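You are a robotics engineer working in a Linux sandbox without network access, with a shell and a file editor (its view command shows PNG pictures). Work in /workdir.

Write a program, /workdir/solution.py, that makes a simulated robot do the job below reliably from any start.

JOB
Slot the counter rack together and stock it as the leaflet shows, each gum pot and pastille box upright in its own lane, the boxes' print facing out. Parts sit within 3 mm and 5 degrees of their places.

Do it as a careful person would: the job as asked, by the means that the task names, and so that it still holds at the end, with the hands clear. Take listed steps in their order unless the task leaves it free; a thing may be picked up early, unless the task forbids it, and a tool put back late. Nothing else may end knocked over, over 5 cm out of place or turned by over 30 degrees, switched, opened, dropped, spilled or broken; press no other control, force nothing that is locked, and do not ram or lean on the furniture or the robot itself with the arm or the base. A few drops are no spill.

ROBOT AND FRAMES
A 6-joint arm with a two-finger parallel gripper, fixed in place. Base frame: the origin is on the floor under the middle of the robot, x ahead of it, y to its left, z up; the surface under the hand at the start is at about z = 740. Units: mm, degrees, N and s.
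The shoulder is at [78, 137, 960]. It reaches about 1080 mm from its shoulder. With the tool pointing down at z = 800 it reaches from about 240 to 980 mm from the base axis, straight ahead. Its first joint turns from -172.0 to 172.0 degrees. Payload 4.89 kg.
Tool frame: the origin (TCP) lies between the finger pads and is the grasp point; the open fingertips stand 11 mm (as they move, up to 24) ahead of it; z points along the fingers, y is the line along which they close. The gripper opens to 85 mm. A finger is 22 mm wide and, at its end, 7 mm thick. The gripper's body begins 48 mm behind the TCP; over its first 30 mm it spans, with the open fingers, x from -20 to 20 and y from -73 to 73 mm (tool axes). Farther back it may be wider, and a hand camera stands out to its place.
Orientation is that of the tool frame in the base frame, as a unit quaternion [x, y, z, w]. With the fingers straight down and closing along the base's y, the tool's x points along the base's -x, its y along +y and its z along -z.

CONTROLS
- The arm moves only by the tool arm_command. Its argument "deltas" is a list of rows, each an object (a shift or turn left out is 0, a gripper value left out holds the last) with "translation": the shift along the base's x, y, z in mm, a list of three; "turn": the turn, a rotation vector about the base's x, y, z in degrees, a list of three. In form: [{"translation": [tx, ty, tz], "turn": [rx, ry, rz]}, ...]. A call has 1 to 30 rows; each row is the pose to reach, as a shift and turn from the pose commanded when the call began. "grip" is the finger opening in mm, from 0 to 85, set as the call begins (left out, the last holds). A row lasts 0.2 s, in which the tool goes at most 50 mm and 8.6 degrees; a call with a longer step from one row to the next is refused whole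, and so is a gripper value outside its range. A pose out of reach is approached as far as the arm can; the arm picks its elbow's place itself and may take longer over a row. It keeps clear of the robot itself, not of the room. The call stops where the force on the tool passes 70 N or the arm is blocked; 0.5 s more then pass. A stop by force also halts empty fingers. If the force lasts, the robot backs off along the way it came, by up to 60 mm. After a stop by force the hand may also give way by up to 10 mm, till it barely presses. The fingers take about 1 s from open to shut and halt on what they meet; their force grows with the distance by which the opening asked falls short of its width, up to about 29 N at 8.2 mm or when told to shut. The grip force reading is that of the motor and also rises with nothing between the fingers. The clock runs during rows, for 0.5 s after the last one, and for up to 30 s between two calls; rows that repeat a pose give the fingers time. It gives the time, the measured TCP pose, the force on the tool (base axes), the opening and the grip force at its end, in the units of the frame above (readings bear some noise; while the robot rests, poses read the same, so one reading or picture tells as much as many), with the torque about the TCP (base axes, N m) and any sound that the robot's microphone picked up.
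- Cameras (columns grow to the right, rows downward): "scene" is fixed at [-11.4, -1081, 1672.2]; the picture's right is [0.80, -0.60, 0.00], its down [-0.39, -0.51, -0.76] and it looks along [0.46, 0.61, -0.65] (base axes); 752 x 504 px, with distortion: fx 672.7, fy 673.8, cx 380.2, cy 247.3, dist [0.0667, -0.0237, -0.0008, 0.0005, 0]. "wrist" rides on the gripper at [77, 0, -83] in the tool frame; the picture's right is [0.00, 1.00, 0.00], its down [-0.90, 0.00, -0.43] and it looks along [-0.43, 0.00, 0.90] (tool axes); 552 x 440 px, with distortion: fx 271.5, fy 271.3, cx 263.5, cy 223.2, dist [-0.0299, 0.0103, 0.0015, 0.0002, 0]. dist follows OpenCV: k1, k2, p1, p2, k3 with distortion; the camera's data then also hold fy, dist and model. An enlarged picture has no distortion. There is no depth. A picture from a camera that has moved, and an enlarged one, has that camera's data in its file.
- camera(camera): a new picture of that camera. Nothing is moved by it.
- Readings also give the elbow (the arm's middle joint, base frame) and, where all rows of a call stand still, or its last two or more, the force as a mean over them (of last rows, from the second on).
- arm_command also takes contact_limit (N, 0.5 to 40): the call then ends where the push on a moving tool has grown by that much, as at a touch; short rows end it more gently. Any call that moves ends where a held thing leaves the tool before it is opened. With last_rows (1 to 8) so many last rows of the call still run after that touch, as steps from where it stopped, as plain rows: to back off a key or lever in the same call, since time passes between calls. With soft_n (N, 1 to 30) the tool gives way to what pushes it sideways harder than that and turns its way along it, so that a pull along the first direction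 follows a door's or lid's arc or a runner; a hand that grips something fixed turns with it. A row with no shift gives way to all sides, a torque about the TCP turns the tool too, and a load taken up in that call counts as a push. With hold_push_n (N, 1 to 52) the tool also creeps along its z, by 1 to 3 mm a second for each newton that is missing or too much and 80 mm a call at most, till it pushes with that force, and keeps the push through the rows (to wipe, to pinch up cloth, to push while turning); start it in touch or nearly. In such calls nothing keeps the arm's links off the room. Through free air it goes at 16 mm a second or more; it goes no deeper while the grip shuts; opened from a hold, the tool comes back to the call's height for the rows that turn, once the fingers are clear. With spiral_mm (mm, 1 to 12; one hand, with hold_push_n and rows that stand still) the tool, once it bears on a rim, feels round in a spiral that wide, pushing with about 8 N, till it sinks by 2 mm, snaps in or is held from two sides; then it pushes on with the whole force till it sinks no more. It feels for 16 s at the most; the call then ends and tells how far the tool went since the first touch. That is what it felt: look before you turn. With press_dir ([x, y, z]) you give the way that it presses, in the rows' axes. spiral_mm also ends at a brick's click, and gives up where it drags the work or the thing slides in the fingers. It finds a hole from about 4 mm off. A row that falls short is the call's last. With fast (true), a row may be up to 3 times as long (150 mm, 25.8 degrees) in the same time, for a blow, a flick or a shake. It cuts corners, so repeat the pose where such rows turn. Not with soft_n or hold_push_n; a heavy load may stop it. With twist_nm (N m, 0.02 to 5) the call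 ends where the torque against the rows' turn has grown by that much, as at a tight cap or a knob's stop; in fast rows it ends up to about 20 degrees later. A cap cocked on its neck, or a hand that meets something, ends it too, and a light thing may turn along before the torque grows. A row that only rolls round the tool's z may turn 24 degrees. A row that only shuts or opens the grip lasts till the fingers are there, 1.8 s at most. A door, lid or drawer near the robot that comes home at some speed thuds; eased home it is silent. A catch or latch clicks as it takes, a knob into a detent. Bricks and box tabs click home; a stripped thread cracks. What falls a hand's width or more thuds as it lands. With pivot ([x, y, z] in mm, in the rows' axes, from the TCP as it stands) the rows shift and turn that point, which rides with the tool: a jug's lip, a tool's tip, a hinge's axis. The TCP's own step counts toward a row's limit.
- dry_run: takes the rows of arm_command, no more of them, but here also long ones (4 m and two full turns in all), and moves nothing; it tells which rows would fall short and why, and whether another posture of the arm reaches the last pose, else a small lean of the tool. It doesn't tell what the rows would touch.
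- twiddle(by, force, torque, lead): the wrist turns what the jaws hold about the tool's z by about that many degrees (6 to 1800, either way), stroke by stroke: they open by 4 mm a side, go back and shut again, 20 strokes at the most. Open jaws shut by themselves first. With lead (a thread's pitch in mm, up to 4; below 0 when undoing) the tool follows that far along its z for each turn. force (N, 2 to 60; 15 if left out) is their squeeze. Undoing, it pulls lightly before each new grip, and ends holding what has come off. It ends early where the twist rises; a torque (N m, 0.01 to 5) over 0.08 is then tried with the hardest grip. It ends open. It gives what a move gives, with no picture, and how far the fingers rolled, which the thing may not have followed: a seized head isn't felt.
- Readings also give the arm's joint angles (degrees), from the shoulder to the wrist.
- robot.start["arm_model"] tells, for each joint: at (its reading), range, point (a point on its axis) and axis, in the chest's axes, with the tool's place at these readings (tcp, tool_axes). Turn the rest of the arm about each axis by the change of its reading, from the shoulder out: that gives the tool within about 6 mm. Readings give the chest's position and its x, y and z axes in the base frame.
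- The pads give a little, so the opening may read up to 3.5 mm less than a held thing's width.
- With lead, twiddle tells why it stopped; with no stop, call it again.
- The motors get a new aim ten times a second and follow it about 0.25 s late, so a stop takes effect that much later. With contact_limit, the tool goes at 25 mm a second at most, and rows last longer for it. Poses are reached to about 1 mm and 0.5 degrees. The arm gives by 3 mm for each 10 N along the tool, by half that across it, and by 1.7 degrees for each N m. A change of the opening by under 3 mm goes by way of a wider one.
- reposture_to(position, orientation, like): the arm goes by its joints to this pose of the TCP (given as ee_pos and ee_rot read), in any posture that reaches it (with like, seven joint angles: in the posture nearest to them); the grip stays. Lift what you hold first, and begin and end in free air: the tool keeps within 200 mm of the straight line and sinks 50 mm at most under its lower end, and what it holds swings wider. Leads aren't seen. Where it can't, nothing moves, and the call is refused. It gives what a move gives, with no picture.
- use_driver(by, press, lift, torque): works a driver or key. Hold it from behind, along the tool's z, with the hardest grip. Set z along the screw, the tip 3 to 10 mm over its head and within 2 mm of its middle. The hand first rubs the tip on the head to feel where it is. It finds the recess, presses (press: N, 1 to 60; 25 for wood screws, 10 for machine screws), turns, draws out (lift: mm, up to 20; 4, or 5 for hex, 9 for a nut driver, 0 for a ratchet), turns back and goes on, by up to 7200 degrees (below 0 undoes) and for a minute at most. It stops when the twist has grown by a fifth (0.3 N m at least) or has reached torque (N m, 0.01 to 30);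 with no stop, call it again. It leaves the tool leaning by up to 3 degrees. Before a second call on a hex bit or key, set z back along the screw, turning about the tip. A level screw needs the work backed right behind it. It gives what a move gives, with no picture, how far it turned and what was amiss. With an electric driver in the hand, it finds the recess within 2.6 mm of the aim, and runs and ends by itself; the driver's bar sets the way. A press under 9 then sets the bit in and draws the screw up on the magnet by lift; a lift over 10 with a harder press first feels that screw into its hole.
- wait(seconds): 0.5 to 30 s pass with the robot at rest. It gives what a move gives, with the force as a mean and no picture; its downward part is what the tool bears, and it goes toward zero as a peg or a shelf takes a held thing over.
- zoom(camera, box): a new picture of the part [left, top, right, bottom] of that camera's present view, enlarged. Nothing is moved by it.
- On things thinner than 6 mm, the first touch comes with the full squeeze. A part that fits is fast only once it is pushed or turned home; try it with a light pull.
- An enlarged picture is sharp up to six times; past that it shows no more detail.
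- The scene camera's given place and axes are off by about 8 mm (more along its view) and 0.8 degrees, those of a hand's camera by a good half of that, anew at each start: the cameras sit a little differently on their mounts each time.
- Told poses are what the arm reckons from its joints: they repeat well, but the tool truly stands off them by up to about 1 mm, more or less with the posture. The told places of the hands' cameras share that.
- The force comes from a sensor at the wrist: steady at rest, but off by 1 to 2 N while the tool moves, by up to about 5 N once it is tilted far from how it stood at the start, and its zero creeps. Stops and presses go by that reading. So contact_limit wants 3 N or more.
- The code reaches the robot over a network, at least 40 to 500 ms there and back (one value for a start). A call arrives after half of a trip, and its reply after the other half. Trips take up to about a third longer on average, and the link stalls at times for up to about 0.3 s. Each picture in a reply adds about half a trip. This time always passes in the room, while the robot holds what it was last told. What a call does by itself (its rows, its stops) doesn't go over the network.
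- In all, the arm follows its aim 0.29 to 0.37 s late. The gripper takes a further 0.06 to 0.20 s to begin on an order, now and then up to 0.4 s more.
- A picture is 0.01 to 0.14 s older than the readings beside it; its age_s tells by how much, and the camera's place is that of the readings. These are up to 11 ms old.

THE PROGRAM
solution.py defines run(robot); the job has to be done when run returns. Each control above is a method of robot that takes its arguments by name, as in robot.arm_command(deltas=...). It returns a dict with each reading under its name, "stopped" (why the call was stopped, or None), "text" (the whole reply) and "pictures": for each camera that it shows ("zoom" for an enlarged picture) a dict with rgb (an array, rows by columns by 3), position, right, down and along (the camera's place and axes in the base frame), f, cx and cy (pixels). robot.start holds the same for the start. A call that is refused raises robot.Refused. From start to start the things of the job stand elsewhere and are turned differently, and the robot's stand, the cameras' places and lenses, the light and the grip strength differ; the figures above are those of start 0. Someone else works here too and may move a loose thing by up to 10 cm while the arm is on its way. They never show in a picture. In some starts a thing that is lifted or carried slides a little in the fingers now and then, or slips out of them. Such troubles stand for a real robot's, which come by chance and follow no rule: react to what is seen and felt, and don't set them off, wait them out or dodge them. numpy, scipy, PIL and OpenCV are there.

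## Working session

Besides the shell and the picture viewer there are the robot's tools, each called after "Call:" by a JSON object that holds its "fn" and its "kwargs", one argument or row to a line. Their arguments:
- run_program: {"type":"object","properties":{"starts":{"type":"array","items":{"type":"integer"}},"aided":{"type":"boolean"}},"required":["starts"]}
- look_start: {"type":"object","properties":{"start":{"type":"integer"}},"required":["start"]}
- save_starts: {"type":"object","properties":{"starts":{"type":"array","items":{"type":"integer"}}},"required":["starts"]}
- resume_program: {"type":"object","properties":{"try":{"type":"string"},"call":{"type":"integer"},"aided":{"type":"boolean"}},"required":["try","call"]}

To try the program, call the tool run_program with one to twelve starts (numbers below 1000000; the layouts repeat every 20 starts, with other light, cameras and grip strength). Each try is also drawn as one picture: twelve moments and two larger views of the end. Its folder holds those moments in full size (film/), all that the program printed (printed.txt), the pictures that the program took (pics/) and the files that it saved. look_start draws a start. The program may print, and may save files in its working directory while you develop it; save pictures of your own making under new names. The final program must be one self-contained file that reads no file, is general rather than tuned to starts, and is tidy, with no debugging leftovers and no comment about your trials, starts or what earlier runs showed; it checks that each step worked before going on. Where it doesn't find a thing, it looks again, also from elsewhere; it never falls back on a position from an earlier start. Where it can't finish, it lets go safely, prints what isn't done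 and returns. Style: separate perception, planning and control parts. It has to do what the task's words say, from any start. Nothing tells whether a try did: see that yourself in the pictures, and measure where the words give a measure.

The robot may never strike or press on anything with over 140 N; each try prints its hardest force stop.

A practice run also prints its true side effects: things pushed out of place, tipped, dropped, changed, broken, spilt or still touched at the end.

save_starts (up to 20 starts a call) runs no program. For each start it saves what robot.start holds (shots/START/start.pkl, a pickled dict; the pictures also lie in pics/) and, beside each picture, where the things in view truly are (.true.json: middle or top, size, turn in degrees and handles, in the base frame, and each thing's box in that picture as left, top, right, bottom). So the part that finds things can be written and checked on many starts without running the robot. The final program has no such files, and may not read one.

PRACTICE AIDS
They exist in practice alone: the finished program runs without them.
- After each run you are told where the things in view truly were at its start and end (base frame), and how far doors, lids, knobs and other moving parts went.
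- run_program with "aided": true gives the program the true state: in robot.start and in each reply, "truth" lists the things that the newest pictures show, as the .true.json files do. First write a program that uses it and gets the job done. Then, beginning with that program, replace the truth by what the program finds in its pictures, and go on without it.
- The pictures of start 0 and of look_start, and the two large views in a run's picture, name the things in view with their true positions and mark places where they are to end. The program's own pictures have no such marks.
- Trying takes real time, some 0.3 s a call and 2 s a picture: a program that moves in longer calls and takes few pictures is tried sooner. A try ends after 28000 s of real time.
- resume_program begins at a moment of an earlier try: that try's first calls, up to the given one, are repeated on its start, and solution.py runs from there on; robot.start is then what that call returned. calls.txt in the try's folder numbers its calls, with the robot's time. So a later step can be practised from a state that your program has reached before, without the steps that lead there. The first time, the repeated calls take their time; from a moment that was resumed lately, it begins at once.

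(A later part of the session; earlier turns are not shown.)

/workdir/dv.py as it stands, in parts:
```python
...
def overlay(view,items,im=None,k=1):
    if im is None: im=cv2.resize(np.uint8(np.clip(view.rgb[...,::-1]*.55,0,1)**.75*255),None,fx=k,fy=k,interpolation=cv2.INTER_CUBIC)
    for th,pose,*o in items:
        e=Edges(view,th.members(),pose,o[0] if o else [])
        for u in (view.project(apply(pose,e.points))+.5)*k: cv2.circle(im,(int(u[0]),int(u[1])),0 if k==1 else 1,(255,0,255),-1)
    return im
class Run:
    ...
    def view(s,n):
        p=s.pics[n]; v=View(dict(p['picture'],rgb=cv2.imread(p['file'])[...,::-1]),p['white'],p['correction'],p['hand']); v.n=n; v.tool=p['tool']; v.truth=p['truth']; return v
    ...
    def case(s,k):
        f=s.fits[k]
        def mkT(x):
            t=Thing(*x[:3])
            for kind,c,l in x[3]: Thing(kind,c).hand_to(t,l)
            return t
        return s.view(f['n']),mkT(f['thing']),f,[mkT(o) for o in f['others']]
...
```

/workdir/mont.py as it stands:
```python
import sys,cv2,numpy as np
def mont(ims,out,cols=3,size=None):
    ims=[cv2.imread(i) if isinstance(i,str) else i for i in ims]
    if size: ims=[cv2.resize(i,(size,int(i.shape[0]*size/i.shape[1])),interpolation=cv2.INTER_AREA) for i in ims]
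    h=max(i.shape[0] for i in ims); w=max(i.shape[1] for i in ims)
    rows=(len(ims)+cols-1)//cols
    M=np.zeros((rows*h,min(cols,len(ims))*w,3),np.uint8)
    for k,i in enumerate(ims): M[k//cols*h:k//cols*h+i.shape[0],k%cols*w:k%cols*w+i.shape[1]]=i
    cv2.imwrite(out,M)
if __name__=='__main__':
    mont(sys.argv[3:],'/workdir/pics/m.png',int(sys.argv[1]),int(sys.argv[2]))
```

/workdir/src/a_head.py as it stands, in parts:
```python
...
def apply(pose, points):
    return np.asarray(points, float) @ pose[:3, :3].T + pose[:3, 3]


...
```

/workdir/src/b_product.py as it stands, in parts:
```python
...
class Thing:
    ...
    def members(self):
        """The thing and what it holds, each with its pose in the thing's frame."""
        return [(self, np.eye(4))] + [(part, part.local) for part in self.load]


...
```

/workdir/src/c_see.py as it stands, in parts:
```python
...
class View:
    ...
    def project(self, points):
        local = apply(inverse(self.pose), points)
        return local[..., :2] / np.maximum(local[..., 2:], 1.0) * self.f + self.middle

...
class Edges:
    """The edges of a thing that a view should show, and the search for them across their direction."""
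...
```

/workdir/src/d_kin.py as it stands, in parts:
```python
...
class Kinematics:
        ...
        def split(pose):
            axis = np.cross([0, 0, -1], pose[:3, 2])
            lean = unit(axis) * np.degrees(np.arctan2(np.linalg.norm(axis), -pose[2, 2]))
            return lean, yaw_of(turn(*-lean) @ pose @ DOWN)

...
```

```bash
cd /workdir && cat src/g_job.py src/z_dev.py aid.py && cat dv.py sum.py lg.sh show.py ed.py build.sh
```

```text
class Handler:
    """Takes things up and sets them down."""

    def __init__(self, bench):
        self.bench, self.arm, self.eyes = bench, bench.arm, bench.eyes

    def carry_out(self, move):
        """Does a move. If that fails, the thing is put back, so the hand always ends empty."""
        thing, back = move.thing, None
        try:
            try:
                back = self.take(move)
                self.lift(thing)
                self.put(move)
            except Trouble as trouble:
                if self.arm.load and not isinstance(trouble, Dropped):
                    self.put_back(back)
                raise
        except Dropped:
            thing.hand_to(None)
            self.bench.lose(thing)
            raise

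    def take(self, move):
        """Looks at the thing and grips it; gives the move that would put it back."""
        arm, bench, thing, grasp = self.arm, self.bench, move.thing, move.grasp
        thing.pose = move.source
        obstacles = bench.planner().obstacles(thing)
        opening = next((w for w in (grasp.opening + 8, grasp.opening + 4)
                        if w < 85 and obstacles.clearance(thing.pose @ grasp.tool, w) > 3), grasp.opening)
        bench.hover(thing.pose @ grasp.tool, grip=opening)
        if bench.refresh():
            raise Trouble("things were moved")
        if thing.holder:
            view = self.eyes.look(points=thing.holder.corners)
            bench.refine(view, thing.holder)
            found = fit([view], thing, thing.pose, (1.5, 0.3, 0.1, 0.7, 0.05, 0.15), bench.things(thing))
            if not found.good:
                raise Trouble(f"the {thing.name} is not in its groove")
            thing.pose = found.pose
        else:
            arm.move(shift(z=45) @ thing.pose @ grasp.tool)
            bench.refine(self.eyes.look(points=thing.corners), thing)
        thing.pose = levelled(thing.pose)
        back = Move(thing, grasp, thing.pose, thing.holder, thing.local)
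        tool = thing.pose @ grasp.tool
        arm.move(shift(z=35) @ tool)
        if arm.feel(tool, 5):
            arm.move(shift(z=45) @ tool)
            raise Trouble(f"the fingers met something at the {thing.name}")
        if not grasp.least < arm.grip(grasp.closing) < grasp.width + 3:
            self.release(opening)
            raise Trouble(f"the fingers did not close on the {thing.name}")
        thing.hand_to(arm, inverse(grasp.tool))
        arm.grasp = grasp
        return back

    def lift(self, thing):
        if self.arm.feel(shift(z=14) @ self.arm.aim, 12):
            raise Trouble(f"the {thing.name} did not come free")

    def release(self, opening):
        self.arm.grip(opening)
        self.arm.move(shift(z=45) @ self.arm.aim, step=20)

    def look_close(self, thing, holder):
        """Sees where the holder stands, and whether the load has slid in the fingers."""
        arm, bench = self.arm, self.bench
        below = apply(arm.pose, [(110, -70, 70), (110, 70, 70), (-30, 0, 0)])
        views = bench.both_views(holder, below, np.r_[thing.corners, holder.corners])
        frame = shift(*apply(arm.pose, (0, 0, fingertip(arm.opening) - 9))) @ turn(z=yaw_of(arm.pose @ turn(z=90)) + 90)
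        stock = thing in bench.stock
        spread = (4, 0.3, 8, 0.02, 0.02, 0.02) if stock else (0.03, 0.3, 8, 0.05, 2.5, 0.2)
        found = fit(views, thing, thing.pose, spread, bench.things(thing), frame)
        if found.good:
            slide = as_six(inverse(frame) @ found.pose @ inverse(thing.pose) @ frame)
            slide *= np.abs(slide) > (2, 2, 2, 1, 1.2, 1)
            thing.pose = frame @ nudge(slide) @ inverse(frame) @ thing.pose
        if not stock:
            found = fit(views[:1], thing, thing.pose, (1, 0.4, 0.02, 0.05, 0.02, 0.2), (), frame)
            if found.good:
                thing.pose = found.pose

    def tool_for(self, pose):
        """The tool's pose that puts the load at a pose."""
        return pose @ inverse(self.arm.load[0].local)

    def put(self, move):
        arm, bench, thing = self.arm, self.bench, move.thing
        if move.grasp.at_end:
            self.lay_in(move)
        else:
            for _ in range(3):
                bench.hover(self.tool_for(move.target))
                if not bench.refresh():
                    break
                blocked = bench.planner().obstacles(thing).cost(self.tool_for(move.target), move.grasp.opening) == np.inf
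                if blocked or move.holder in bench.unseen:
                    raise Trouble("things were moved")
            self.insert(move)
        thing.hand_to(move.holder)
        thing.local = move.place
        self.release(move.grasp.opening)

    def insert(self, move):
        """Lowers the load into its place and presses it home."""
        arm, bench, thing = self.arm, self.bench, move.thing
        in_rack = move.holder is bench.base
        rise = {"header": 66, "pot": 56}.get(thing.kind, 44) if in_rack else 18
        lead = 6 if in_rack and thing.kind in UPRIGHTS else 0
        bench.travel(self.tool_for(shift(z=rise + 22) @ move.target @ shift(-lead)))
        if move.holder:
            self.look_close(thing, move.holder)
        target = move.target
        free = arm.press(self.tool_for(shift(z=rise) @ target @ shift(-lead)))
        if lead:
            # An upright enters its slot ahead of its place and is slid to the slot's back end, where all notches line up.
            target = self.sink(move, shift(z=15) @ target @ shift(-lead), free, 0) @ shift(lead + 2)
            push = (arm.press(self.tool_for(target)) - free) @ target[:3, :3]
            held_back = (inverse(target) @ thing.pose)[0, 3]
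            target = shift(z=-15) @ target @ shift(held_back + 1, push[1] / 4)
        self.sink(move, target, free, 5)
        if in_rack and thing not in bench.stock:
            arm.press(shift(z=-7) @ arm.aim)
            arm.press(shift(z=(arm.pose - arm.aim)[2, 3]) @ arm.aim)

    def sink(self, move, target, free, beyond):
        """Lowers the load to a pose, giving way to the chamfers that it meets; gives the pose as shifted."""
        arm, thing = self.arm, move.thing
        stock = thing in self.bench.stock
        sidesteps = iter([0, 1.8, -3.6, 0, 5.4, -7.2])
        for attempt in range(10):
            touched = arm.feel(self.tool_for(shift(z=-beyond) @ target), 4, step=1.8)
            touch = arm.aim
            height = (touch - self.tool_for(target))[2, 3]
            if not touched or height < (18 if stock or not move.holder else 5):
                return target
            sideways = (arm.press(shift(z=-3 if stock else -min(3 + 2 * attempt, 7)) @ touch) - free) * (1, 1, 0)
            sunk, push = (touch - arm.pose)[2, 3], np.linalg.norm(sideways)
            if push > 1.3 or sunk > 2:
                give, lift = unit(sideways) * np.clip(push / 2.5, 1, 2) * (push > 1.3), -sunk
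            else:
                axes = move.holder.pose if stock and move.holder else target
                interlocking = move.holder is self.bench.base and thing.kind in ("rail", "header") and height < 19
                give, lift = next(sidesteps, 0) * axes[:3, 0 if interlocking else 1], 3
            target = shift(*give) @ target
            arm.press(shift(*give) @ shift(z=lift) @ touch)
            if lift > 2 and not give.any() and move.holder:
                self.look_close(thing, move.holder)
        raise Trouble(f"the {thing.name} did not go in")

    def lay_in(self, move):
        """Lays a rail held by its end into a groove close by: the near end first, which then guides the rest."""
        half = move.holder.shape.high[0]
        level, raised = (self.tool_for(move.target @ shift(-half) @ turn(y=-slope) @ shift(half)) for slope in (0, 3))
        self.arm.move(shift(z=15) @ raised, step=15)
        self.arm.feel(shift(z=4) @ raised, 4)
        self.arm.feel(shift(z=0.5) @ level, 4)

    def put_back(self, move):
        """Returns the load to where it was taken or, failing that, lowers it onto an empty part of the table."""
        arm, bench, thing = self.arm, self.bench, move.thing
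        try:
            self.put(move)
        except Dropped:
            raise
        except Trouble:
            if arm.load:
                for _, spot in bench.planner().table_places(thing)[:1]:
                    bench.hover(shift(*(spot[:3, 3] - thing.centre)) @ arm.aim)
                arm.feel(shift(z=TABLE_Z - 3 - thing.corners[:, 2].min()) @ arm.aim, 4)
                thing.hand_to(None)
                bench.lose(thing)
                self.release(move.grasp.opening)


# ================================================================ job

def install(bench, handler, thing, place):
    """Brings one part to its place in the rack and sees that it sits there."""
    problem = Trouble(f"the {thing.name} does not sit in its place")
    for _ in range(10):
        try:
            for needed in (bench.base, thing.holder or thing):
                if needed in bench.unseen and not bench.find(needed):
                    raise Trouble(f"the {needed.name} was not found")
            move = bench.planner().next_move(thing, place)
            if not move:
                problem = Trouble(f"there is no way to grip the {thing.name}")
                break
            handler.carry_out(move)
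            if move.holder is bench.base:
                if bench.misplaced([thing]):
                    print("NOTE misplaced", thing.name)
                return
        except Trouble as trouble:
            problem = trouble
    raise problem


def run(robot):
    arm = Arm(robot)
    bench = Bench(arm, Eyes(robot, arm))
    handler = Handler(bench)
    bench.survey()
    for kind, colour, place in leaflet_steps():
        thing = next(t for t in bench.parts if (t.kind, t.colour) == (kind, colour) and t.holder is not bench.base)
        install(bench, handler, thing, place)
    print([t.name for t in bench.misplaced(bench.parts)])


# ---- dev logging
import sys, pickle, traceback, time, builtins, zlib
np.set_printoptions(suppress=True, precision=2, linewidth=220)
_LOG = []; _PICS = []; _FITS = []; _S = {'n': 0, 'truth': None}
def log(*a): _LOG.append(' '.join(str(x) for x in a))
def print(*a):
    log('PRINT', *a)
    if a[0] not in ('short', 'TROUBLE'): builtins.print('#%d' % _S['n'], *a)
class _Robot:
    def __init__(s, r): s.r = r; s.start = r.start; s.Refused = r.Refused; s.seen = {}
    def __getattr__(s, name):
        def call(**kw):
            r = getattr(s.r, name)(**kw); _S['n'] += 1
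            if name == 'zoom':
                p = dict(r['pictures']['zoom']); r['pictures']['zoom']['n'] = _S['n']; log('#%d zoom' % _S['n'], kw['camera'], kw['box'])
            else:
                extra = [l for l in r['text'].split('\n') if l.split(':')[0] not in ('clock', 'ee_pos', 'ee_rot', 'ft_force', 'ft_torque', 'grip_width', 'finger_force', 'joint angles', 'elbow', 'chest position', 'chest axes', "joints allow a turn about the tool's z of", 'stops so far')]
                log('#%d' % _S['n'], name[:3], len(kw.get('deltas', ())), {k[:4]: round(v, 1) if np.isscalar(v) else v for k, v in kw.items() if k != 'deltas'} or '', 't', r['clock'], r['ee_pos'], 'F', r['ft_force'], 'w', r['grip_width'], r['finger_force'], 'j6', r['joint angles'][-1], '; '.join(e.replace('the force on the tool changed by as much as was asked', 'TOUCH').split('; the commanded')[0][:150] for e in extra))
            if 'truth' in r: _S['truth'] = r['truth']
            return r
        return call
_NAMES = {'base': 'rack base', 'divider': 'lane divider', 'side panel': 'side panel', 'rail': 'price rail', 'header': 'header board', 'box': 'pastille box', 'pot': 'gum pot', 'panel stand': 'grooved stand', 'rail stand': 'grooved stand'}
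def _terr(thing, pose):
    c = apply(pose, thing.shape.middle); ts = [t for t in _S['truth'] or () if t['name'] == _NAMES[thing.kind]]
    if not ts: return ''
    t = min(ts, key=lambda t: np.linalg.norm(c - t['centre']))
    return 'true-est %s yaw %.1f tilt %s/%.1f' % (np.round(pose[:3, :3].T @ (t['centre'] - c), 1), wrap(4 * (t['yaw'] - yaw_of(pose))) / 4, t['tilt'], tilt_of(pose))
_vinit = View.__init__
def _vi(self, picture, white, correction, hand=()):
    _vinit(self, picture, white, correction, hand); self.n = picture.get('n', 0)
    _PICS.append(dict(n=self.n, picture={k: v for k, v in picture.items() if k != 'rgb'}, white=white, correction=correction, hand=np.float32(hand), truth=_S['truth'], tool=_S['arm'].pose, opening=_S['arm'].opening))
View.__init__ = _vi
_ainit = Arm.__init__
def _ai(self, robot): _ainit(self, robot); _S['arm'] = self
Arm.__init__ = _ai
_fit = fit; _search = search
def _snap(t): return (t.kind, t.colour, t.pose, [(p.kind, p.colour, p.local) for p in t.load])
def fit(views, thing, pose, spread, others=(), frame=None, **kw):
    f = _fit(views, thing, pose, spread, others, frame, **kw); view = views[0]
    if not _S.get('quiet'):
        F = pose if frame is None else frame
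        _FITS.append(dict(n=view.n, ns=[v.n for v in views], thing=_snap(thing), pose=pose, spread=spread, others=[_snap(t) for t in others], frame=frame, kw=kw, result=f.pose))
        log('    fit%d' % (len(_FITS) - 1), sys._getframe(1).f_code.co_name, thing.name, as_six(inverse(F) @ f.pose @ inverse(pose) @ F), 'e%.2f c%.2f' % (f.edges, f.cover), _terr(thing, f.pose))
    return f
def search(view, thing, rests, others=(), *a, **kw):
    q = _S.get('quiet'); _S['quiet'] = True; f = _search(view, thing, rests, others, *a, **kw); _S['quiet'] = q
    _FITS.append(dict(n=view.n, thing=_snap(thing), pose=f.pose, others=[_snap(t) for t in others], result=f.pose))
    if f.edges: log('    search%d' % (len(_FITS) - 1), thing.name, f.pose[:3, 3].round(), 'e%.2f c%.2f' % (f.edges, f.cover), _terr(thing, f.pose))
    return f
def _wrap(owner, name, quiet=False, show=None):
    if not (hasattr(owner, name) if owner else name in globals()): return
    g = getattr(owner, name) if owner else globals()[name]
    def w(*a, **kw):
        if not show: log('>>', name, *[x.thing.name if isinstance(x, Move) else x.name for x in a if isinstance(x, (Thing, Move))][:1])
        q = _S.get('quiet'); _S['quiet'] = quiet or q
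        try: r = g(*a, **kw)
        except Trouble as e:
            if not getattr(e, 'told', 0): e.told = 1; print('TROUBLE', name, e)
            raise
        finally: _S['quiet'] = q
        if show: log('  =', name, show(r))
        return r
    setattr(owner, name, w) if owner else globals().__setitem__(name, w)
_wrap(Bench, 'calibrate', True); _wrap(Bench, 'find'); _wrap(Bench, 'misplaced'); _wrap(Bench, 'refresh', show=lambda r: r and 'NOTE moved')
for _n in [n for n in vars(Handler) if n[0] != '_' and n not in ('tool_for', 'release', 'carry_out', 'lift') and callable(vars(Handler)[n])]: _wrap(Handler, _n)
_wrap(None, 'mount_correction', show=lambda r: (as_six(r[0]), r[1][:3, 3], round(r[2], 2)))
_wrap(Planner, 'next_move', show=lambda p: p and (p.thing.name, p.holder and p.holder.name, round(p.grasp.cost, 1), round(p.cost, 1)))
_run = run
def run(robot):
    t0 = time.process_time()
    try: _run(_Robot(robot))
    except Exception: log(traceback.format_exc()); print(traceback.format_exc()[-100:])
    finally:
        log('cpu', time.process_time() - t0)
        open('log.txt', 'w').write('\n'.join(_LOG) + '\n'); pickle.dump(dict(pics=_PICS, fits=_FITS), open('log.pkl', 'wb'))
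_install = install
def install(bench, handler, thing, place):
    _co = handler.carry_out
    class Skip(Exception): pass
    def co(move):
        try: _co(move)
        except Dropped:
            t = move.thing; print('NOTE dropped', t.name, t.centre); bench.eyes.look(); bench.eyes.look('scene')
            bench.travel(bench.viewpoint(t.centre, 1080), grip=85.0); bench.eyes.look(); bench.eyes.look('scene')
            bench.parts.remove(t); bench.unseen.remove(t); raise Skip()
    handler.carry_out = co
    try: _install(bench, handler, thing, place)
    except Skip: pass
    finally: handler.carry_out = _co
_sink = Handler.sink
def sink(self, move, target, free, beyond):
    r = _sink(self, move, target, free, beyond)
    if beyond: log('PRINT short', (self.arm.aim - self.tool_for(r))[2, 3], (r - target)[:2, 3])
    return r
Handler.sink = sink
import glob,pickle,json,time,os
for f in sorted(glob.glob('/workdir/src/[a-y]_*.py')): exec(compile(open(f).read(),f,'exec'))
from mont import mont
np.set_printoptions(suppress=True,precision=2,linewidth=200)
def mk():
    T={'base':Thing('base','brown'),'ps':Thing('panel stand','wood'),'rs':Thing('rail stand','wood')}
    for k,c,y in(('divider','white',-19),('divider','white',19),('side panel','teal',-57),('side panel','teal',57)): Thing(k,c).hand_to(T['ps'],shift(0,y,8))
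    for k,c,y in(('rail','yellow',38),('rail','yellow',0),('header','teal',-38)): Thing(k,c).hand_to(T['rs'],shift(0,y,8))
    for c in('pink','green','blue'): T[c]=Thing('pot',c)
    for c in('orange','red','purple'): T[c]=Thing('box',c)
    return T
def truths(tr):
    g=lambda n:[t for t in tr if t['name']==n]; P=lambda ts:shift(*np.mean([t['centre'][:2] for t in ts],0),740)@turn(z=ts[0]['yaw'])
    D={'base':P(g('rack base')),'ps':P(g('side panel')),'rs':P(g('price rail')[1:])}
    for c,t in zip(('pink','green','blue'),g('gum pot')): D[c]=P([t])
    for c,t in zip(('orange','red','purple'),g('pastille box')): D[c]=P([t])
    return D
def overlay(view,items,im=None,k=1):
    if im is None: im=cv2.resize(np.uint8(np.clip(view.rgb[...,::-1]*.55,0,1)**.75*255),None,fx=k,fy=k,interpolation=cv2.INTER_CUBIC)
    for th,pose,*o in items:
        e=Edges(view,th.members(),pose,o[0] if o else [])
        for u in (view.project(apply(pose,e.points))+.5)*k: cv2.circle(im,(int(u[0]),int(u[1])),0 if k==1 else 1,(255,0,255),-1)
    return im
class Run:
    def __init__(s,name):
        s.dir=glob.glob('/workdir/runs/'+name)[-1]; L=pickle.load(open(s.dir+'/log.pkl','rb')); s.fits=L['fits']
        files=sorted(glob.glob(s.dir+'/pics/*_zoom.png'),key=lambda f:int(os.path.basename(f).split('_')[0]))
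        ps=[p for p in L['pics'] if p['n']]
        for p,f in zip(ps,files): p['file']=f
        s.pics={p['n']:p for p in ps}
    def view(s,n):
        p=s.pics[n]; v=View(dict(p['picture'],rgb=cv2.imread(p['file'])[...,::-1]),p['white'],p['correction'],p['hand']); v.n=n; v.tool=p['tool']; v.truth=p['truth']; return v
    def raw(s,n): return cv2.imread(s.pics[n]['file'])
    def case(s,k):
        f=s.fits[k]
        def mkT(x):
            t=Thing(*x[:3])
            for kind,c,l in x[3]: Thing(kind,c).hand_to(t,l)
            return t
        return s.view(f['n']),mkT(f['thing']),f,[mkT(o) for o in f['others']]
    def show(s,k,pose=None):
        v,t,f,o=s.case(k); return overlay(v,[(t,f['result'] if pose is None else pose,o)])
# sum.py RUNPREFIX : anomalies in logs
import sys,glob,re,numpy as np
for d in sorted(glob.glob('runs/'+sys.argv[1]+'*')):
    L=open(d+'/log.txt').read().split('\n'); print('=====',d,L[-2]); n='';step='';shorts=[];on=False;cnt=0
    for l in L:
        if l.startswith('#'): n=l.split()[0]
        if l.startswith('>> ') and len(l.split())>2: step=l[3:]
        if 'mount_corr' in l: on=True
        bad=False
        m=re.search(r'e(\d\.\d+) c(\d\.\d+)( true-est \[(.*)\] yaw (\S+) tilt (\d+)/(\S+))?',l)
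        if m and on and 'search' not in l and ('follow' not in l or '-f' in sys.argv):
            bad='-q' in sys.argv and (float(m[1])<0.55 or float(m[2])<0.45)
            if m[3]: bad|=np.abs(np.array(m[4].split(),float)).max()>2.6 or abs(float(m[6])-float(m[7]))>1.5
        if 'PRINT short' in l: shorts.append('%.1f'%float(l.split()[2])); continue
        if 'stopped' in l and ('TOUCH' not in l or '-t' in sys.argv) or 'PRINT TROUBLE' in l or 'Error' in l or 'heard' in l or 'NOTE' in l: bad=True
        cnt+=bad
        if bad and cnt<9: print(n,step,'|',re.sub(r'\s+',' ',l)[:170])
    print('short',' '.join(shorts))
#!/bin/bash
# lg.sh run from to
awk -v a=$2 -v b=$3 '/^#/{n=substr($1,2)+0} n>=a&&n<=b' runs/$1/log.txt | sed -E 's/ +/ /g; s/\[ /[/g; s/ \]/]/g; s/ j6 [-0-9.]+//; s/ t [0-9.]+//; s/true-est/T/; s/stopped in row/@/; s/ -?0\.( |\])/ 0\1/g; s/,//g; s/ tilt 0.0\.[0-9]//' | cut -c1-${4:-150}
# show.py cols size run:pN run:fK ...
from dv import *
import sys
ims=[];R={}
for a in sys.argv[3:]:
    if ':' in a: name,a=a.split(':')
    r=R.setdefault(name,Run(name)); ims.append(r.raw(int(a[1:])) if a[0]=='p' else r.show(int(a[1:])))
mont(ims,'/workdir/pics/m.png',int(sys.argv[1]),int(sys.argv[2]))
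def sub(f,*pairs):
    s=open(f).read()
    for a,b in zip(pairs[::2],pairs[1::2]):
        assert a in s,(f,a); s=s.replace(a,b)
    open(f,'w').write(s)
#!/bin/bash
cd /workdir; if [ "$1" = final ]; then cat src/[a-y]_*.py > solution.py; else cat src/[a-z]_*.py $1 > solution.py; fi; python3 -c "import solution"
```

```bash
cd /workdir && ls runs | tail -30 | tr '\n' ' '; echo; ./lg.sh 019_start4 264 272 220; echo; ./lg.sh 019_start11 214 220 220; echo; ./lg.sh 019_start11 229 234 220; echo; ./lg.sh 019_start13 317 323 220; echo; ./lg.sh 016_start2 277 283 220
```

```text
014_start1 014_start10 014_start11 014_start12 014_start13 014_start14 014_start2 014_start21 014_start4 014_start8 015_start1 015_start8 016_start10 016_start2 017_start11 017_start12 017_start13 017_start14 017_start15 017_start16 017_start17 017_start18 017_start19 017_start4 017_start9 018_start15 019_start11 019_start13 019_start4 019_start7 
#264 arm 5 [681.9 -572.2 860.1] F [-0.6 1.1 0.3] w 49.9 0.1 
#265 zoom wrist [199 158 329 288]
 fit214 follow blue pot [0.68 0.37 0 -0. 0 0.26] e0.87 c0.93 T [-0.8 -0.1 -0.3] yaw -7.4
#266 arm 1 [682.4 -571.2 850.2] F [-0.6 0.8 0.3] w 49.9 0.1 
#267 arm 10 {'cont': 5} [682.5 -571.0 815.5] F [-0.8 0.7 0.8] w 49.9 0.0 
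#268 arm 1 {'grip': 32.6} [682.5 -571.0 815.6] F [-1.0 0.7 2.9] w 37.7 24.8 mean force: [-0.68 0.69 1.81]
#269 arm 5 {'cont': 12} [682.2 -571.7 829.3] F [-0.3 1.0 -0.8] w 37.7 25.0 
>> put blue pot
#270 arm 23 [678.6 -553.9 1011.1] F [-0.9 1.7 0.2] w 32.5 0.1 heard: thud; @ 11: the held thing left the tool
PRINT TROUBLE put the blue pot slipped out of the fingers
PRINT NOTE dropped blue pot [678.57 -553.97 971.52]
#271 zoom wrist [0 0 552 440]
#272 zoom scene [0 0 752 504]

#214 zoom wrist [199 161 329 291]
 fit177 follow red box [0.57 1.06 0 0. 0 0.8] e0.99 c0.95 T [0.4 -0.5 0] yaw 0.2
#215 arm 1 [747.1 200.1 856.4] F [0.5 0.3 -0.1] w 58.3 0.0 
#216 arm 9 {'cont': 5} [747.0 200.2 821.4] F [0.8 0.5 0.1] w 58.3 0.1 
#217 arm 1 {'grip': 41.0} [746.9 200.2 821.9] F [0.7 0.3 0.3] w 44.5 6.0 mean force: [1.01 0.63 0.33]
#218 arm 5 {'cont': 12} [746.5 200.5 835.8] F [1.1 0.6 -1.4] w 43.9 6.3 
>> put red box
#219 arm 19 [702.7 -139.1 1019.7] F [0.7 -2.0 -0.5] w 41.2 0.1 heard: thud; @ 18: the held thing left the tool
PRINT TROUBLE put the red box slipped out of the fingers
PRINT NOTE dropped red box [703.46 -140.8 978.05]
#220 zoom wrist [0 0 552 440]

#229 arm 1 [901.2 22.7 857.1] F [1.2 0.4 -0.3] w 58.3 0.0 
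#230 arm 10 {'cont': 5} [901.9 22.1 821.6] F [1.3 0.2 -0.1] w 58.3 0.1 
#231 arm 1 {'grip': 41.0} [901.7 22.4 822.0] F [1.0 0.4 0.8] w 44.5 6.2 mean force: [1.0 0.33 0.27]
#232 arm 5 {'cont': 12} [901.5 22.2 835.6] F [0.9 0.8 -1.4] w 44.5 6.2 
>> put orange box
#233 arm 21 [888.0 -3.1 1019.0] F [1.0 0.2 0.1] w 41.2 0.0 heard: thud; @ 11: the held thing left the tool
PRINT TROUBLE put the orange box slipped out of the fingers
PRINT NOTE dropped orange box [890.08 -3.12 977.36]
#234 zoom wrist [0 0 552 440]

#317 zoom wrist [200 157 330 287]
 fit245 follow pink pot [-0.08 -0.48 0 -0. 0 1.3] e0.75 c0.79 T [-0.5 -1. -0.3] yaw -38.6
#318 arm 1 [527.6 -766.0 849.9] F [0.1 -0.6 0.1] w 50.4 0.0 
#319 arm 10 {'cont': 5} [528.3 -766.3 814.8] F [0.0 -0.5 0.4] w 49.9 0.1 
#320 arm 1 {'grip': 32.6} [528.3 -766.4 815.1] F [0.4 -0.8 0.7] w 37.9 16.4 mean force: [0.13 -0.8 0.62]
#321 arm 5 {'cont': 12} [528.3 -766.3 828.5] F [0.1 -0.3 -0.8] w 37.9 16.3 
>> put pink pot
#322 arm 30 [529.1 -749.9 1011.8] F [0.5 -0.9 -0.5] w 32.9 0.0 heard: thud; @ 11: the held thing left the tool
PRINT TROUBLE put the pink pot slipped out of the fingers
PRINT NOTE dropped pink pot [531.66 -754.39 972.56]
#323 zoom wrist [0 0 552 440]

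#277 zoom wrist [197 31 327 161]
 fit208 follow pink pot [1.14 0.01 0 -0. 0 1.23] e0.81 c0.90 T [-0.3 0.2 -0.3] yaw 2.0
#278 arm 5 [674.9 -760.8 848.5] F [-1.9 0.1 0.3] w 50.4 0.0 
#279 arm 9 {'cont': 5} [674.6 -761.4 813.5] F [-0.6 -0.4 0.0] w 50.4 0.0 
#280 arm 1 {'grip': 34.4} [674.5 -761.5 813.7] F [-0.5 -0.7 0.2] w 38.9 15.4 mean force: [-0.6 -0.52 0.27]
#281 arm 5 {'cont': 12} [674.5 -761.5 828.0] F [-0.9 -0.4 -0.9] w 38.9 15.1 
>> put pink pot
#282 arm 30 [652.7 -639.8 1011.9] F [-0.7 0.2 0.9] w 34.7 0.0 heard: thud; @ 15: the held thing left the tool
PRINT TROUBLE put the pink pot slipped out of the fingers
PRINT NOTE dropped pink pot [653.71 -643.91 973.09]
#283 zoom wrist [0 0 552 440]
```

```bash
cd /workdir && for r in 019_start4 019_start7; do grep -n -E "sits|NOTE mis" runs/$r/log.txt | sed -E 's/ +/ /g' | cut -c1-170; echo; done
```

```text
91: fit39 sits white divider [-0.06 0.01 0.37 0. -0.58 0.13] e0.89 c0.82 true-est [-0.3 0.1 -0.3] yaw -0.4 tilt 0/0.6
140: fit54 sits white divider [ 0.01 -0.04 0.72 -0.03 0.22 0.06] e0.88 c0.86 true-est [ 0.4 -0.1 -0.8] yaw -0.4 tilt 0/0.3
190: fit70 sits teal side panel [ 0.02 -0.15 0.15 -0.04 0.31 0.05] e0.82 c0.68 true-est [ 0.7 0.1 -0.3] yaw -0.3 tilt 0/0.4
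240: fit86 sits teal side panel [-0.16 -0.1 5.67 -0.01 1.73 0.08] e0.85 c0.85 true-est [-0.6 -0.4 -0.4] yaw -0.4 tilt 3/1.8
247: fit90 sits teal side panel [-0.11 -0.03 6.41 -0.04 1.53 0.15] e0.83 c0.78 true-est [-0.3 -0.4 -1.4] yaw -0.4 tilt 3/1.5
248:PRINT NOTE misplaced teal side panel
298: fit109 sits yellow rail [-0.11 2.54 4.3 0.11 1.27 0.15] e0.54 c0.86 true-est [ 0.5 -1.1 -2.3] yaw 0.5 tilt 3/1.0
305: fit113 sits yellow rail [-0.1 1.38 2.46 0.1 1.7 -0.25] e0.52 c0.87 true-est [ 0.3 -0.1 -0.5] yaw 1.0 tilt 3/1.5
384: fit138 sits yellow rail [ 0.13 -0.06 -0.01 0.02 0.1 -0.01] e0.99 c0.93 true-est [ 1.1 -0.1 0.1] yaw -0.2 tilt 0/0.0
436: fit158 sits teal header [-0.13 0.02 -0.28 0.06 -0.03 0.03] e0.58 c0.70 true-est [0.4 0.2 0.4] yaw -0.1 tilt 0/0.1
482: fit175 sits purple box [ 0.43 0.28 -0.03 -0. -0.03 0.22] e0.82 c0.85 true-est [ 0.1 -0.1 0.1] yaw -0.3 tilt 0/0.1
528: fit191 sits red box [ 0.65 -1.02 -0.01 -0.01 -0.01 -0.36] e0.83 c0.83 true-est [-0.4 0.1 -0.2] yaw 0.2 tilt 0/0.1
574: fit207 sits orange box [ 0.76 -4.32 -0.02 0.01 -0. 0.02] e0.79 c0.86 true-est [-0.5 -0.3 -0.4] yaw -0.1 tilt 0/0.1
581: fit211 sits orange box [ 0.86 -4.75 -0. 0.02 -0.01 0.44] e1.00 c0.82 true-est [-0.2 0.3 -0.5] yaw -0.5 tilt 0/0.1
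582:PRINT NOTE misplaced orange box
649: fit227 sits green pot [-3.34 -0.16 0.02 -0. -0.01 -1.15] e0.67 c0.84 true-est [-0. 0.1 -0.6] yaw -44.1 tilt 0/0.2
656: fit231 sits green pot [-3.09 -0.4 0.02 -0.01 0. -0.12] e0.67 c0.92 true-est [-0.4 -0. -0.7] yaw 45.0 tilt 0/0.1
657:PRINT NOTE misplaced green pot
701: fit244 sits pink pot [-1.38 -0.62 -0.01 -0.01 -0.01 0.29] e0.67 c0.90 true-est [ 0.8 0.5 -0.4] yaw 2.2 tilt 0/0.2
709: fit248 sits white divider [ 0.02 0.06 -1.31 0. -0.43 -0.12] e0.77 c0.59 true-est [0.8 0.2 0.7] yaw -0.4 tilt 0/0.5
710: fit249 sits white divider [ 0.02 0.06 -0.39 -0. -0.77 -0.09] e0.71 c0.67 true-est [ 1. -0.1 -0. ] yaw -0.4 tilt 0/0.9
711: fit250 sits teal side panel [ 0.02 0.02 -1. -0.01 0.95 -0.03] e0.68 c0.65 true-est [0.8 0.8 0.7] yaw -0.5 tilt 0/0.9
712: fit251 sits teal side panel [ 0.02 0.08 -0.14 -0.01 -0.6 -0.04] e0.79 c0.73 true-est [0.9 0.6 0.5] yaw -0.5 tilt 0/0.7
713: fit252 sits yellow rail [ 0.03 0.99 -0.35 0.06 0.46 -0.31] e0.83 c0.90 true-est [ 0.3 -0.1 0.4] yaw -0.2 tilt 0/0.3
714: fit253 sits yellow rail [ 0.11 -0.21 -0.03 0.03 0.38 -0.27] e0.86 c0.91 true-est [ 1.3 -0.5 0.1] yaw -0.2 tilt 0/0.2
715: fit254 sits teal header [-0.09 -0.73 -5.97 0.05 -0.32 -0.12] e0.64 c0.45 true-est [ 0.5 -0.6 5.9] yaw -0.4 tilt 0/0.5
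716: fit255 sits purple box [ 0.5 1.03 -0.02 -0. -0.03 -0. ] e0.79 c0.82 true-est [-0. 0.3 0.2] yaw -0.5 tilt 0/0.2
717: fit256 sits red box [ 0.82 0.13 -0.02 -0.02 -0.03 -0.53] e0.79 c0.78 true-est [-0.4 0.2 -0. ] yaw 0.0 tilt 0/0.2
718: fit257 sits orange box [ 0.81 -3. -0.02 0.02 0.01 -0.42] e0.84 c0.89 true-est [-0.2 0.4 -0.2] yaw -0.1 tilt 0/0.2
719: fit258 sits green pot [-2.81 -0.04 0.01 0. -0.01 -0.3 ] e0.72 c0.81 true-est [ 0.2 -0. -0.2] yaw 44.8 tilt 0/0.2
720: fit259 sits pink pot [-1.33 -0.58 -0.01 -0. -0.01 0.55] e0.65 c0.90 true-est [ 0.8 0.4 -0.4] yaw 1.9 tilt 0/0.2
727: fit263 sits teal header [-0.11 -0.21 -6.14 -0.06 -0.02 -0.04] e0.75 c0.49 true-est [ 0.3 -0.4 6. ] yaw -0.1 tilt 0/0.1
728: fit264 sits orange box [ 0.82 -3.82 -0. 0.02 -0.01 0.51] e1.00 c0.90 true-est [-0.2 0.1 -0.3] yaw -0.7 tilt 0/0.1

94: fit45 sits white divider [ 0.06 -0.02 0.6 -0.01 0.31 -0.06] e0.89 c0.79 true-est [-0.2 0.3 -0.9] yaw -0.5 tilt 0/0.3
145: fit62 sits white divider [ 0.07 0.44 0.76 -0.01 0.24 0.01] e0.89 c0.81 true-est [-0.6 -0.3 -0.7] yaw 0.4 tilt 0/0.3
199: fit82 sits teal side panel [ 0.07 0.07 0.15 -0.03 0.12 0.11] e0.80 c0.91 true-est [-0.4 -0.1 -0.2] yaw 0.4 tilt 0/0.2
248: fit97 sits teal side panel [ 0.09 0.04 0.53 -0. 0.09 -0.13] e0.80 c0.92 true-est [ 0.1 -0.1 -0.5] yaw -0.4 tilt 0/0.1
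299: fit114 sits yellow rail [ 0.01 1.79 3.04 0.06 -0.61 0.11] e0.92 c0.85 true-est [ 0.2 -1. -3. ] yaw 0.1 tilt 0/0.8
306: fit118 sits yellow rail [-0.06 1.77 3.87 0.01 -0.42 0.24] e0.91 c0.84 true-est [ 0.4 -1.3 -3.9] yaw 0.3 tilt 0/0.4
307:PRINT NOTE misplaced yellow rail
393: fit148 sits yellow rail [-0.09 -0.39 1.91 -0.04 0.26 0.05] e0.91 c0.82 true-est [-0. -0.1 -1.8] yaw 0.4 tilt 0/0.3
444: fit167 sits teal header [-0.06 0.11 0.29 0.08 0.02 -0.04] e0.66 c0.58 true-est [-0.2 -0.2 -0.3] yaw -0.5 tilt 0/0.2
493: fit186 sits purple box [ 0.43 -0.48 -0.01 0.02 0.03 -0.01] e0.87 c0.75 true-est [ 0.5 -0.2 -0.2] yaw 0.5 tilt 0/0.2
539: fit202 sits red box [ 0.24 -1.12 0.02 0.03 0.02 0.31] e0.85 c0.73 true-est [ 0.4 0.7 -0.3] yaw 0.1 tilt 0/0.2
583: fit216 sits orange box [-0.14 -0.36 0.01 0.01 0. 0.15] e0.95 c0.93 true-est [-0.2 -0.1 -0.2] yaw 0.3 tilt 0/0.2
629: fit231 sits blue pot [-0.23 -0.22 0.05 -0. 0.01 0.23] e0.73 c0.77 true-est [-0.3 0.3 -0.8] yaw -10.8 tilt 0/0.2
675: fit246 sits green pot [-0.56 0.3 0.03 0. 0.01 1.13] e0.76 c0.80 true-est [ 0.2 0.1 -0.8] yaw 26.2 tilt 0/0.1
720: fit260 sits pink pot [-0.02 -0.5 0.02 0.01 -0. 0.26] e0.68 c0.86 true-est [ 0.1 -0. -0.8] yaw -16.8 tilt 0/0.1
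728: fit264 sits white divider [ 0. 0.11 0.33 -0.01 -0.7 0.06] e0.74 c0.48 true-est [ 1.2 -0.6 -0.4] yaw 0.4 tilt 1/0.6
729: fit265 sits white divider [-0. 0.17 0.34 -0.01 -0.67 0.05] e0.79 c0.59 true-est [ 0.9 -0.7 -0.4] yaw 0.4 tilt 1/0.6
730: fit266 sits teal side panel [ 0.01 0.03 -0.25 -0.01 -0.4 0.12] e0.70 c0.73 true-est [ 1.3 -0.4 -0.4] yaw 0.3 tilt 0/0.3
731: fit267 sits teal side panel [ 0.09 0.39 0.33 -0.05 0.13 0.1 ] e0.66 c0.83 true-est [ 0.1 -1.1 -0.8] yaw 0.3 tilt 1/0.2
732: fit268 sits yellow rail [-0.04 1.39 0.24 -0. -0.08 0. ] e0.82 c0.73 true-est [-0.2 -0. -0.8] yaw 0.4 tilt 0/0.1
733: fit269 sits yellow rail [ 0.03 0.17 0. 0. -0.01 -0.06] e0.83 c0.85 true-est [ 0.2 -0.4 -0.6] yaw -0.5 tilt 0/0.1
734: fit270 sits teal header [-0.06 0.19 0.03 0.02 -0.1 -0.06] e0.85 c0.47 true-est [ 0.1 0.2 -0.5] yaw -0.5 tilt 0/0.1
735: fit271 sits purple box [ 0.34 -0.44 -0.01 0.02 0.02 -0.07] e0.80 c0.66 true-est [ 0.5 -0.2 -0.5] yaw 0.5 tilt 0/0.1
736: fit272 sits red box [ 0.23 -1.11 0.01 0.02 0.01 0.32] e0.80 c0.67 true-est [ 0.5 0.7 -0.5] yaw 0.1 tilt 0/0.1
737: fit273 sits orange box [-0.16 -0.39 0. 0.01 0. 0.07] e0.96 c0.91 true-est [-0.3 0. -0.5] yaw 0.3 tilt 0/0.1
738: fit274 sits blue pot [-0.26 -0.16 0.05 -0. 0.01 0.63] e0.74 c0.78 true-est [-0.2 0.3 -0.9] yaw -11.2 tilt 0/0.1
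739: fit275 sits green pot [-0.57 0.32 0.03 0.01 0.01 0.08] e0.73 c0.80 true-est [ 0.3 -0. -0.9] yaw 27.3 tilt 0/0.1
740: fit276 sits pink pot [ 0.02 -0.56 0.01 0.01 -0. -0.22] e0.68 c0.86 true-est [ 0. -0. -0.9] yaw -16.4 tilt 0/0.1
```

```bash
cd /workdir && ./lg.sh 019_start4 86 108 200; echo; ./lg.sh 019_start4 243 256 200; echo;  ./lg.sh 019_start4 281 293 200
```

```text
#86 zoom scene [245 228 392 358]
 fit68 follow brown base [0.11 0.51 -0.14 0 0.21 -0.08] e0.88 c0.98 T [-0. -0.2 -0.3] yaw -0.3
 fit69 both_views brown base [-0. -0.99 -0.1 -0.01 -0.02 0.05] e0.90 c0.98 T [-0. 0.7 -0.2] yaw -0.3
 fit70 sits teal side panel [0.02 -0.15 0.15 -0.04 0.31 0.05] e0.82 c0.68 T [0.7 0.1 -0.3] yaw -0.3
 = next_move ('teal side panel' 'brown base' 0.0 np.float64(1.8))
>> take teal side panel
#87 arm 13 {'grip': 17.5} [648.6 110.6 933.4] F [0.5 0.4 0.1] w 17.2 0.0 
#88 zoom wrist [0 0 552 440]
 fit71 follow wood panel stand [-0.27 -0.2 -0.04 0.05 0 -0.04] e0.93 c0.95 T [0. 0.7 -0.1] yaw -0.1
 fit72 follow red box [-0.04 -0.43 0 0. 0 -0.28] e0.91 c0.95 T [0.1 1. 0] yaw -0.4
 = refresh False
#89 zoom wrist [95 82 305 296]
 fit73 follow wood panel stand [0.22 0.27 -0.18 0.08 0 0.01] e0.88 c0.96 T [-0.6 0.4 0] yaw -0.1
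 fit74 take teal side panel [-0. -0.12 0.01 -0.1 0 -0.03] e0.93 c0.98 T [-0.4 0 -0.1] yaw -0.1
#90 arm 4 [648.9 110.2 846.7] F [0.2 0.4 0.0] w 17.2 0.1 
#91 arm 10 {'cont': 5} [648.5 110.1 811.2] F [0.8 0.4 0.2] w 17.2 0.1 
#92 arm 1 {'grip': 0.0} [648.4 110.2 811.1] F [0.6 0.6 0.6] w 4.7 37.6 mean force: [0.56 0.57 0.4]
#93 arm 5 {'cont': 12} [648.2 109.9 825.2] F [0.4 0.9 -1.0] w 4.7 36.9 
>> put teal side panel
#94 arm 16 [648.2 -246.9 966.0] F [0.4 1.1 -0.7] w 4.7 37.3 
#95 zoom wrist [0 0 552 440]
 fit75 follow brown base [-0.1 -0.67 -0.18 -0.01 -0.07 -0.17] e0.89 c0.94 T [-0. 0.4 -0.1] yaw -0.1
 fit76 follow wood rail stand [0.22 -0.36 0.07 0 0.01 0.06] e0.94 c0.74 T [0.6 0.5 -0.1] yaw -0.3
 fit77 follow orange box [0.48 -0.25 0 0. 0 0.31] e0.89 c0.86 T [0.2 1.2 0] yaw -0.5
 = refresh False
>> insert teal side panel
#96 arm 4 [646.8 -252.7 876.6] F [0.2 0.7 -0.5] w 4.7 37.3 
>> look_close teal side panel
#97 zoom wrist [95 0 439 377]
#98 zoom scene [245 206 392 347]
 fit78 follow brown base [-0.13 -0.52 0.1 0.08 0.06 0.01] e0.85 c0.97 T [0.1 0.3 -0.4] yaw -0.3
 fit79 follow brown base [-0.13 -0.53 0.1 0.08 0.07 0.01] e0.85 c0.97 T [0.1 0.3 -0.4] yaw -0.3
 fit80 both_views brown base [0.2 -0.4 -0.11 -0.03 0 -0.01] e0.84 c0.96 T [-0.1 0.7 -0.3] yaw -0.3
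 fit81 look_close teal side panel [-0. -0.18 -0.45 0 2.33 -0.01] e0.90 c0.72 T [-0.3 0.4 0.6] yaw -0.3 tilt 0/2.3
 fit82 look_close teal side panel [0.15 -0.1 0 -0. 0 -0.] e0.95 c0.97 T [-0.1 0.5 0.2] yaw -0.3 tilt 0/2.3
#99 arm 12 [647.1 -252.7 855.5] F [0.0 0.6 -0.2] w 4.7 36.6 mean force: [0.21 0.61 -0.17]
>> sink teal side panel
#100 arm 19 {'cont': 4} [647.1 -252.3 826.5] F [0.1 0.5 -0.3] w 4.7 37.1 
#101 arm 8 [648.8 -245.1 826.0] F [-0.8 -2.3 -0.8] w 4.7 37.0 mean force: [-0.63 -1.82 -0.63]
>> sink teal side panel
#102 arm 14 {'cont': 4} [648.6 -245.5 816.1] F [-0.4 0.2 1.0] w 4.7 36.5 @ 10: TOUCH
PRINT short 4.96406385319483 [0. 0]
#103 arm 8 [648.6 -245.0 815.4] F [-3.4 0.2 12.1] w 4.7 37.1 mean force: [-3.41 0.28 12.35]
#104 arm 8 [648.6 -245.1 815.8] F [-1.1 -2.1 0.9] w 4.7 37.3 mean force: [-0.96 -2.14 0.81]
#105 arm 1 {'grip': 9.5} [648.9 -244.5 815.6] F [0.3 0.9 0.0] w 9.9 0.1 mean force: [0.09 0.51 0.19]
#106 arm 5 [649.1 -244.1 860.9] F [0.4 0.5 -0.4] w 9.9 0.0 
>> misplaced
#107 arm 22 {'grip': 85.0} [491.3 -306.5 1009.7] F [0.2 0.7 -0.6] w 85.3 0.1 
#108 zoom wrist [218 0 483 268]

#243 arm 1 [751.6 -173.7 856.5] F [-0.4 1.0 0.8] w 59.3 0.1 
#244 arm 9 {'cont': 5} [752.7 -174.0 821.7] F [-0.1 0.8 0.7] w 59.3 0.2 
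#245 arm 1 {'grip': 41.0} [752.6 -174.0 822.3] F [-0.4 1.2 1.2] w 43.7 10.1 mean force: [-0.45 0.91 1.33]
#246 arm 5 {'cont': 12} [752.8 -173.8 835.3] F [-0.8 1.0 -0.6] w 43.7 10.1 
>> put orange box
#247 arm 15 [493.5 -197.2 1020.5] F [-0.2 1.5 -0.5] w 43.7 10.1 
#248 zoom wrist [0 0 552 440]
 fit196 follow brown base [0.19 -0.06 -0.03 -0.03 0.14 0.02] e0.56 c0.57 T [-0.3 -0.2 -0.6] yaw -0.1
 fit197 follow brown base [0.2 -0.06 -0.03 -0.03 0.14 0.02] e0.56 c0.57 T [-0.4 -0.2 -0.6] yaw -0.1
 search198 brown base [551. -235. 740.] e0.55 c0.57 T [-0.2 -0.1 -0.5] yaw -0.1
 fit199 follow pink pot [0.5 0.31 0 0. 0 -0.39] e0.62 c0.72 T [0.1 0.7 -0.3] yaw 43.5
 = refresh False
>> insert orange box
#249 arm 4 [493.0 -197.0 930.6] F [-0.2 0.5 0.2] w 43.7 10.4 
>> look_close orange box
#250 zoom wrist [95 0 439 377]
#251 zoom scene [236 205 392 347]
 fit200 follow brown base [0.29 0.12 -0.09 0.03 0.13 -0.11] e0.47 c0.63 T [-0.4 -0.4 -0.5] yaw -0.0
 fit201 follow brown base [0.29 0.13 -0.09 0.03 0.12 -0.11] e0.47 c0.63 T [-0.4 -0.4 -0.5] yaw -0.0
 fit202 both_views brown base [-0.17 -1.01 -0.12 0.01 -0.05 0.07] e0.69 c0.80 T [-0.2 0.7 -0.4] yaw -0.1
 fit203 look_close orange box [5.67 -0.25 -7.51 0 -0.01 0] e0.67 c0.68 T [-0.1 -4.8 7.5] yaw -0.2
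#252 arm 10 [492.1 -201.8 916.5] F [-0.4 1.2 -0.1] w 43.7 10.6 mean force: [-0.35 1.13 -0.14]
>> sink orange box
#253 arm 30 {'cont': 4} [492.5 -201.8 867.6] F [-0.4 0.9 0.0] w 43.7 10.5 
PRINT short -5.0 [0. 0]
#254 arm 1 {'grip': 50.5} [492.5 -201.8 867.6] F [-0.4 0.8 0.6] w 51.2 0.0 mean force: [-0.46 0.82 0.43]
#255 arm 5 [492.8 -201.7 912.6] F [-0.4 1.2 -0.1] w 51.2 0.0 
>> misplaced
#256 arm 13 {'grip': 85.0} [492.0 -306.2 1009.8] F [-0.4 1.2 0.4] w 85.3 0.1 

#281 arm 10 {'cont': 5} [889.1 -527.3 813.8] F [-0.6 1.1 0.7] w 50.4 0.0 
#282 arm 1 {'grip': 32.6} [889.0 -527.3 813.8] F [-0.9 1.0 0.6] w 39.5 38.0 mean force: [-0.86 0.93 0.73]
#283 arm 5 {'cont': 12} [888.7 -527.1 826.8] F [-0.7 1.1 -0.7] w 39.5 38.0 
>> put green pot
#284 arm 29 [544.0 -266.5 1010.7] F [-0.5 1.4 -0.7] w 39.5 38.1 
#285 zoom wrist [0 0 552 440]
 fit217 follow brown base [0.11 -0.69 -0.47 0 0.08 0.02] e0.57 c0.69 T [-0.2 0.3 -0.3] yaw -0.1
 fit218 follow brown base [0.1 -0.74 -0.49 0.01 0.07 0.01] e0.57 c0.70 T [-0.2 0.4 -0.3] yaw -0.1
 search219 brown base [551. -235. 739.] e0.58 c0.71 T [-0.2 0.3 0.3] yaw -0.1
 = refresh False
>> insert green pot
#286 arm 5 [544.5 -266.7 910.3] F [-0.4 1.7 -0.3] w 39.5 37.7 
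>> look_close green pot
#287 zoom wrist [95 0 439 377]
#288 zoom scene [236 205 392 347]
 fit220 follow brown base [0.2 -0.4 -0.29 0.01 0.06 -0.01] e0.56 c0.72 T [-0.3 0 -0.5] yaw -0.1
 fit221 follow brown base [0.2 -0.4 -0.31 0.01 0.07 -0.01] e0.56 c0.72 T [-0.3 0 -0.5] yaw -0.1
 fit222 both_views brown base [-0.04 -0.61 -0.1 0.01 -0.01 0.02] e0.68 c0.81 T [-0.2 0.6 -0.4] yaw -0.1
 fit223 look_close green pot [-3.43 -0.13 -0.94 0 0. 0] e0.68 c0.92 T [-4.3 0.6 0.7] yaw 44.9
#289 arm 12 [544.1 -270.3 888.0] F [-0.3 1.2 -0.2] w 39.5 38.4 mean force: [-0.19 1.25 -0.25]
>> sink green pot
#290 arm 30 {'cont': 4} [544.0 -270.0 835.2] F [-0.2 2.4 -0.1] w 39.5 37.3 
#291 arm 6 {'cont': 4} [543.8 -269.7 831.3] F [-0.3 2.6 0.8] w 39.5 37.7 @ 5: TOUCH
PRINT short -0.7186906542007137 [0. 0]
#292 arm 1 {'grip': 42.1} [543.8 -269.7 831.3] F [-0.6 1.6 -0.2] w 42.4 0.1 mean force: [-0.44 1.67 0.07]
#293 arm 5 [544.1 -270.2 876.3] F [-0.3 1.6 -0.5] w 42.4 0.2 
>> misplaced
```

```bash
cd /workdir && cat t7.py; cat > t8.py <<'E'
from dv import *
import sys
ims=[];R={}
for a in sys.argv[1:]:
    if ':' in a: name,a=a.split(':')
    r=R.setdefault(name,Run(name)); v,t,f,o=r.case(int(a))
    for n in f['ns']:
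        v=r.view(n); im=overlay(v,[(t,f['result'],o)])
        e=Edges(v,t.members(),f['pose'],o)
        for u in (v.project(apply(f['pose'],e.points))+.5): cv2.circle(im,(int(u[0]),int(u[1])),0,(0,255,0),-1)
        ims.append(im)
mont(ims,'/workdir/pics/m.png',2,552)
E
python3 t8.py 019_start4:81 203 223
```

```text
exec(open('t5.py').read().split('def one')[0])
for d in sorted(glob.glob('runs/'+sys.argv[1]+'*')):
    R=Run(d[5:]); seen=set(); out=[]
    for k,f in enumerate(R.fits):
        if 'spread' in f and f['spread'][2]==8:
            w,t,f,_=R.case(k); tr=[x for x in R.pics[f['ns'][-1]]['truth']+w.truth if x['name']==NAMES[t.kind]]
            c=apply(f['pose'],t.shape.middle); tr=min(tr,key=lambda x:np.linalg.norm(c-x['centre']))
            true=f['pose'][:3,:3].T@(tr['centre']-c); est=f['pose'][:3,:3].T@(apply(f['result'],t.shape.middle)-c)
            if max(np.abs(true).max(),np.abs(est).max())>2.2: out.append(f"#{f['n']} {t.kind[:4]} true{true.round(1)}t{tr['tilt']} est{est.round(1)}{len(f['ns'])}")
    if out: print(d[5:],' | '.join(out).replace('  ',' '))
```

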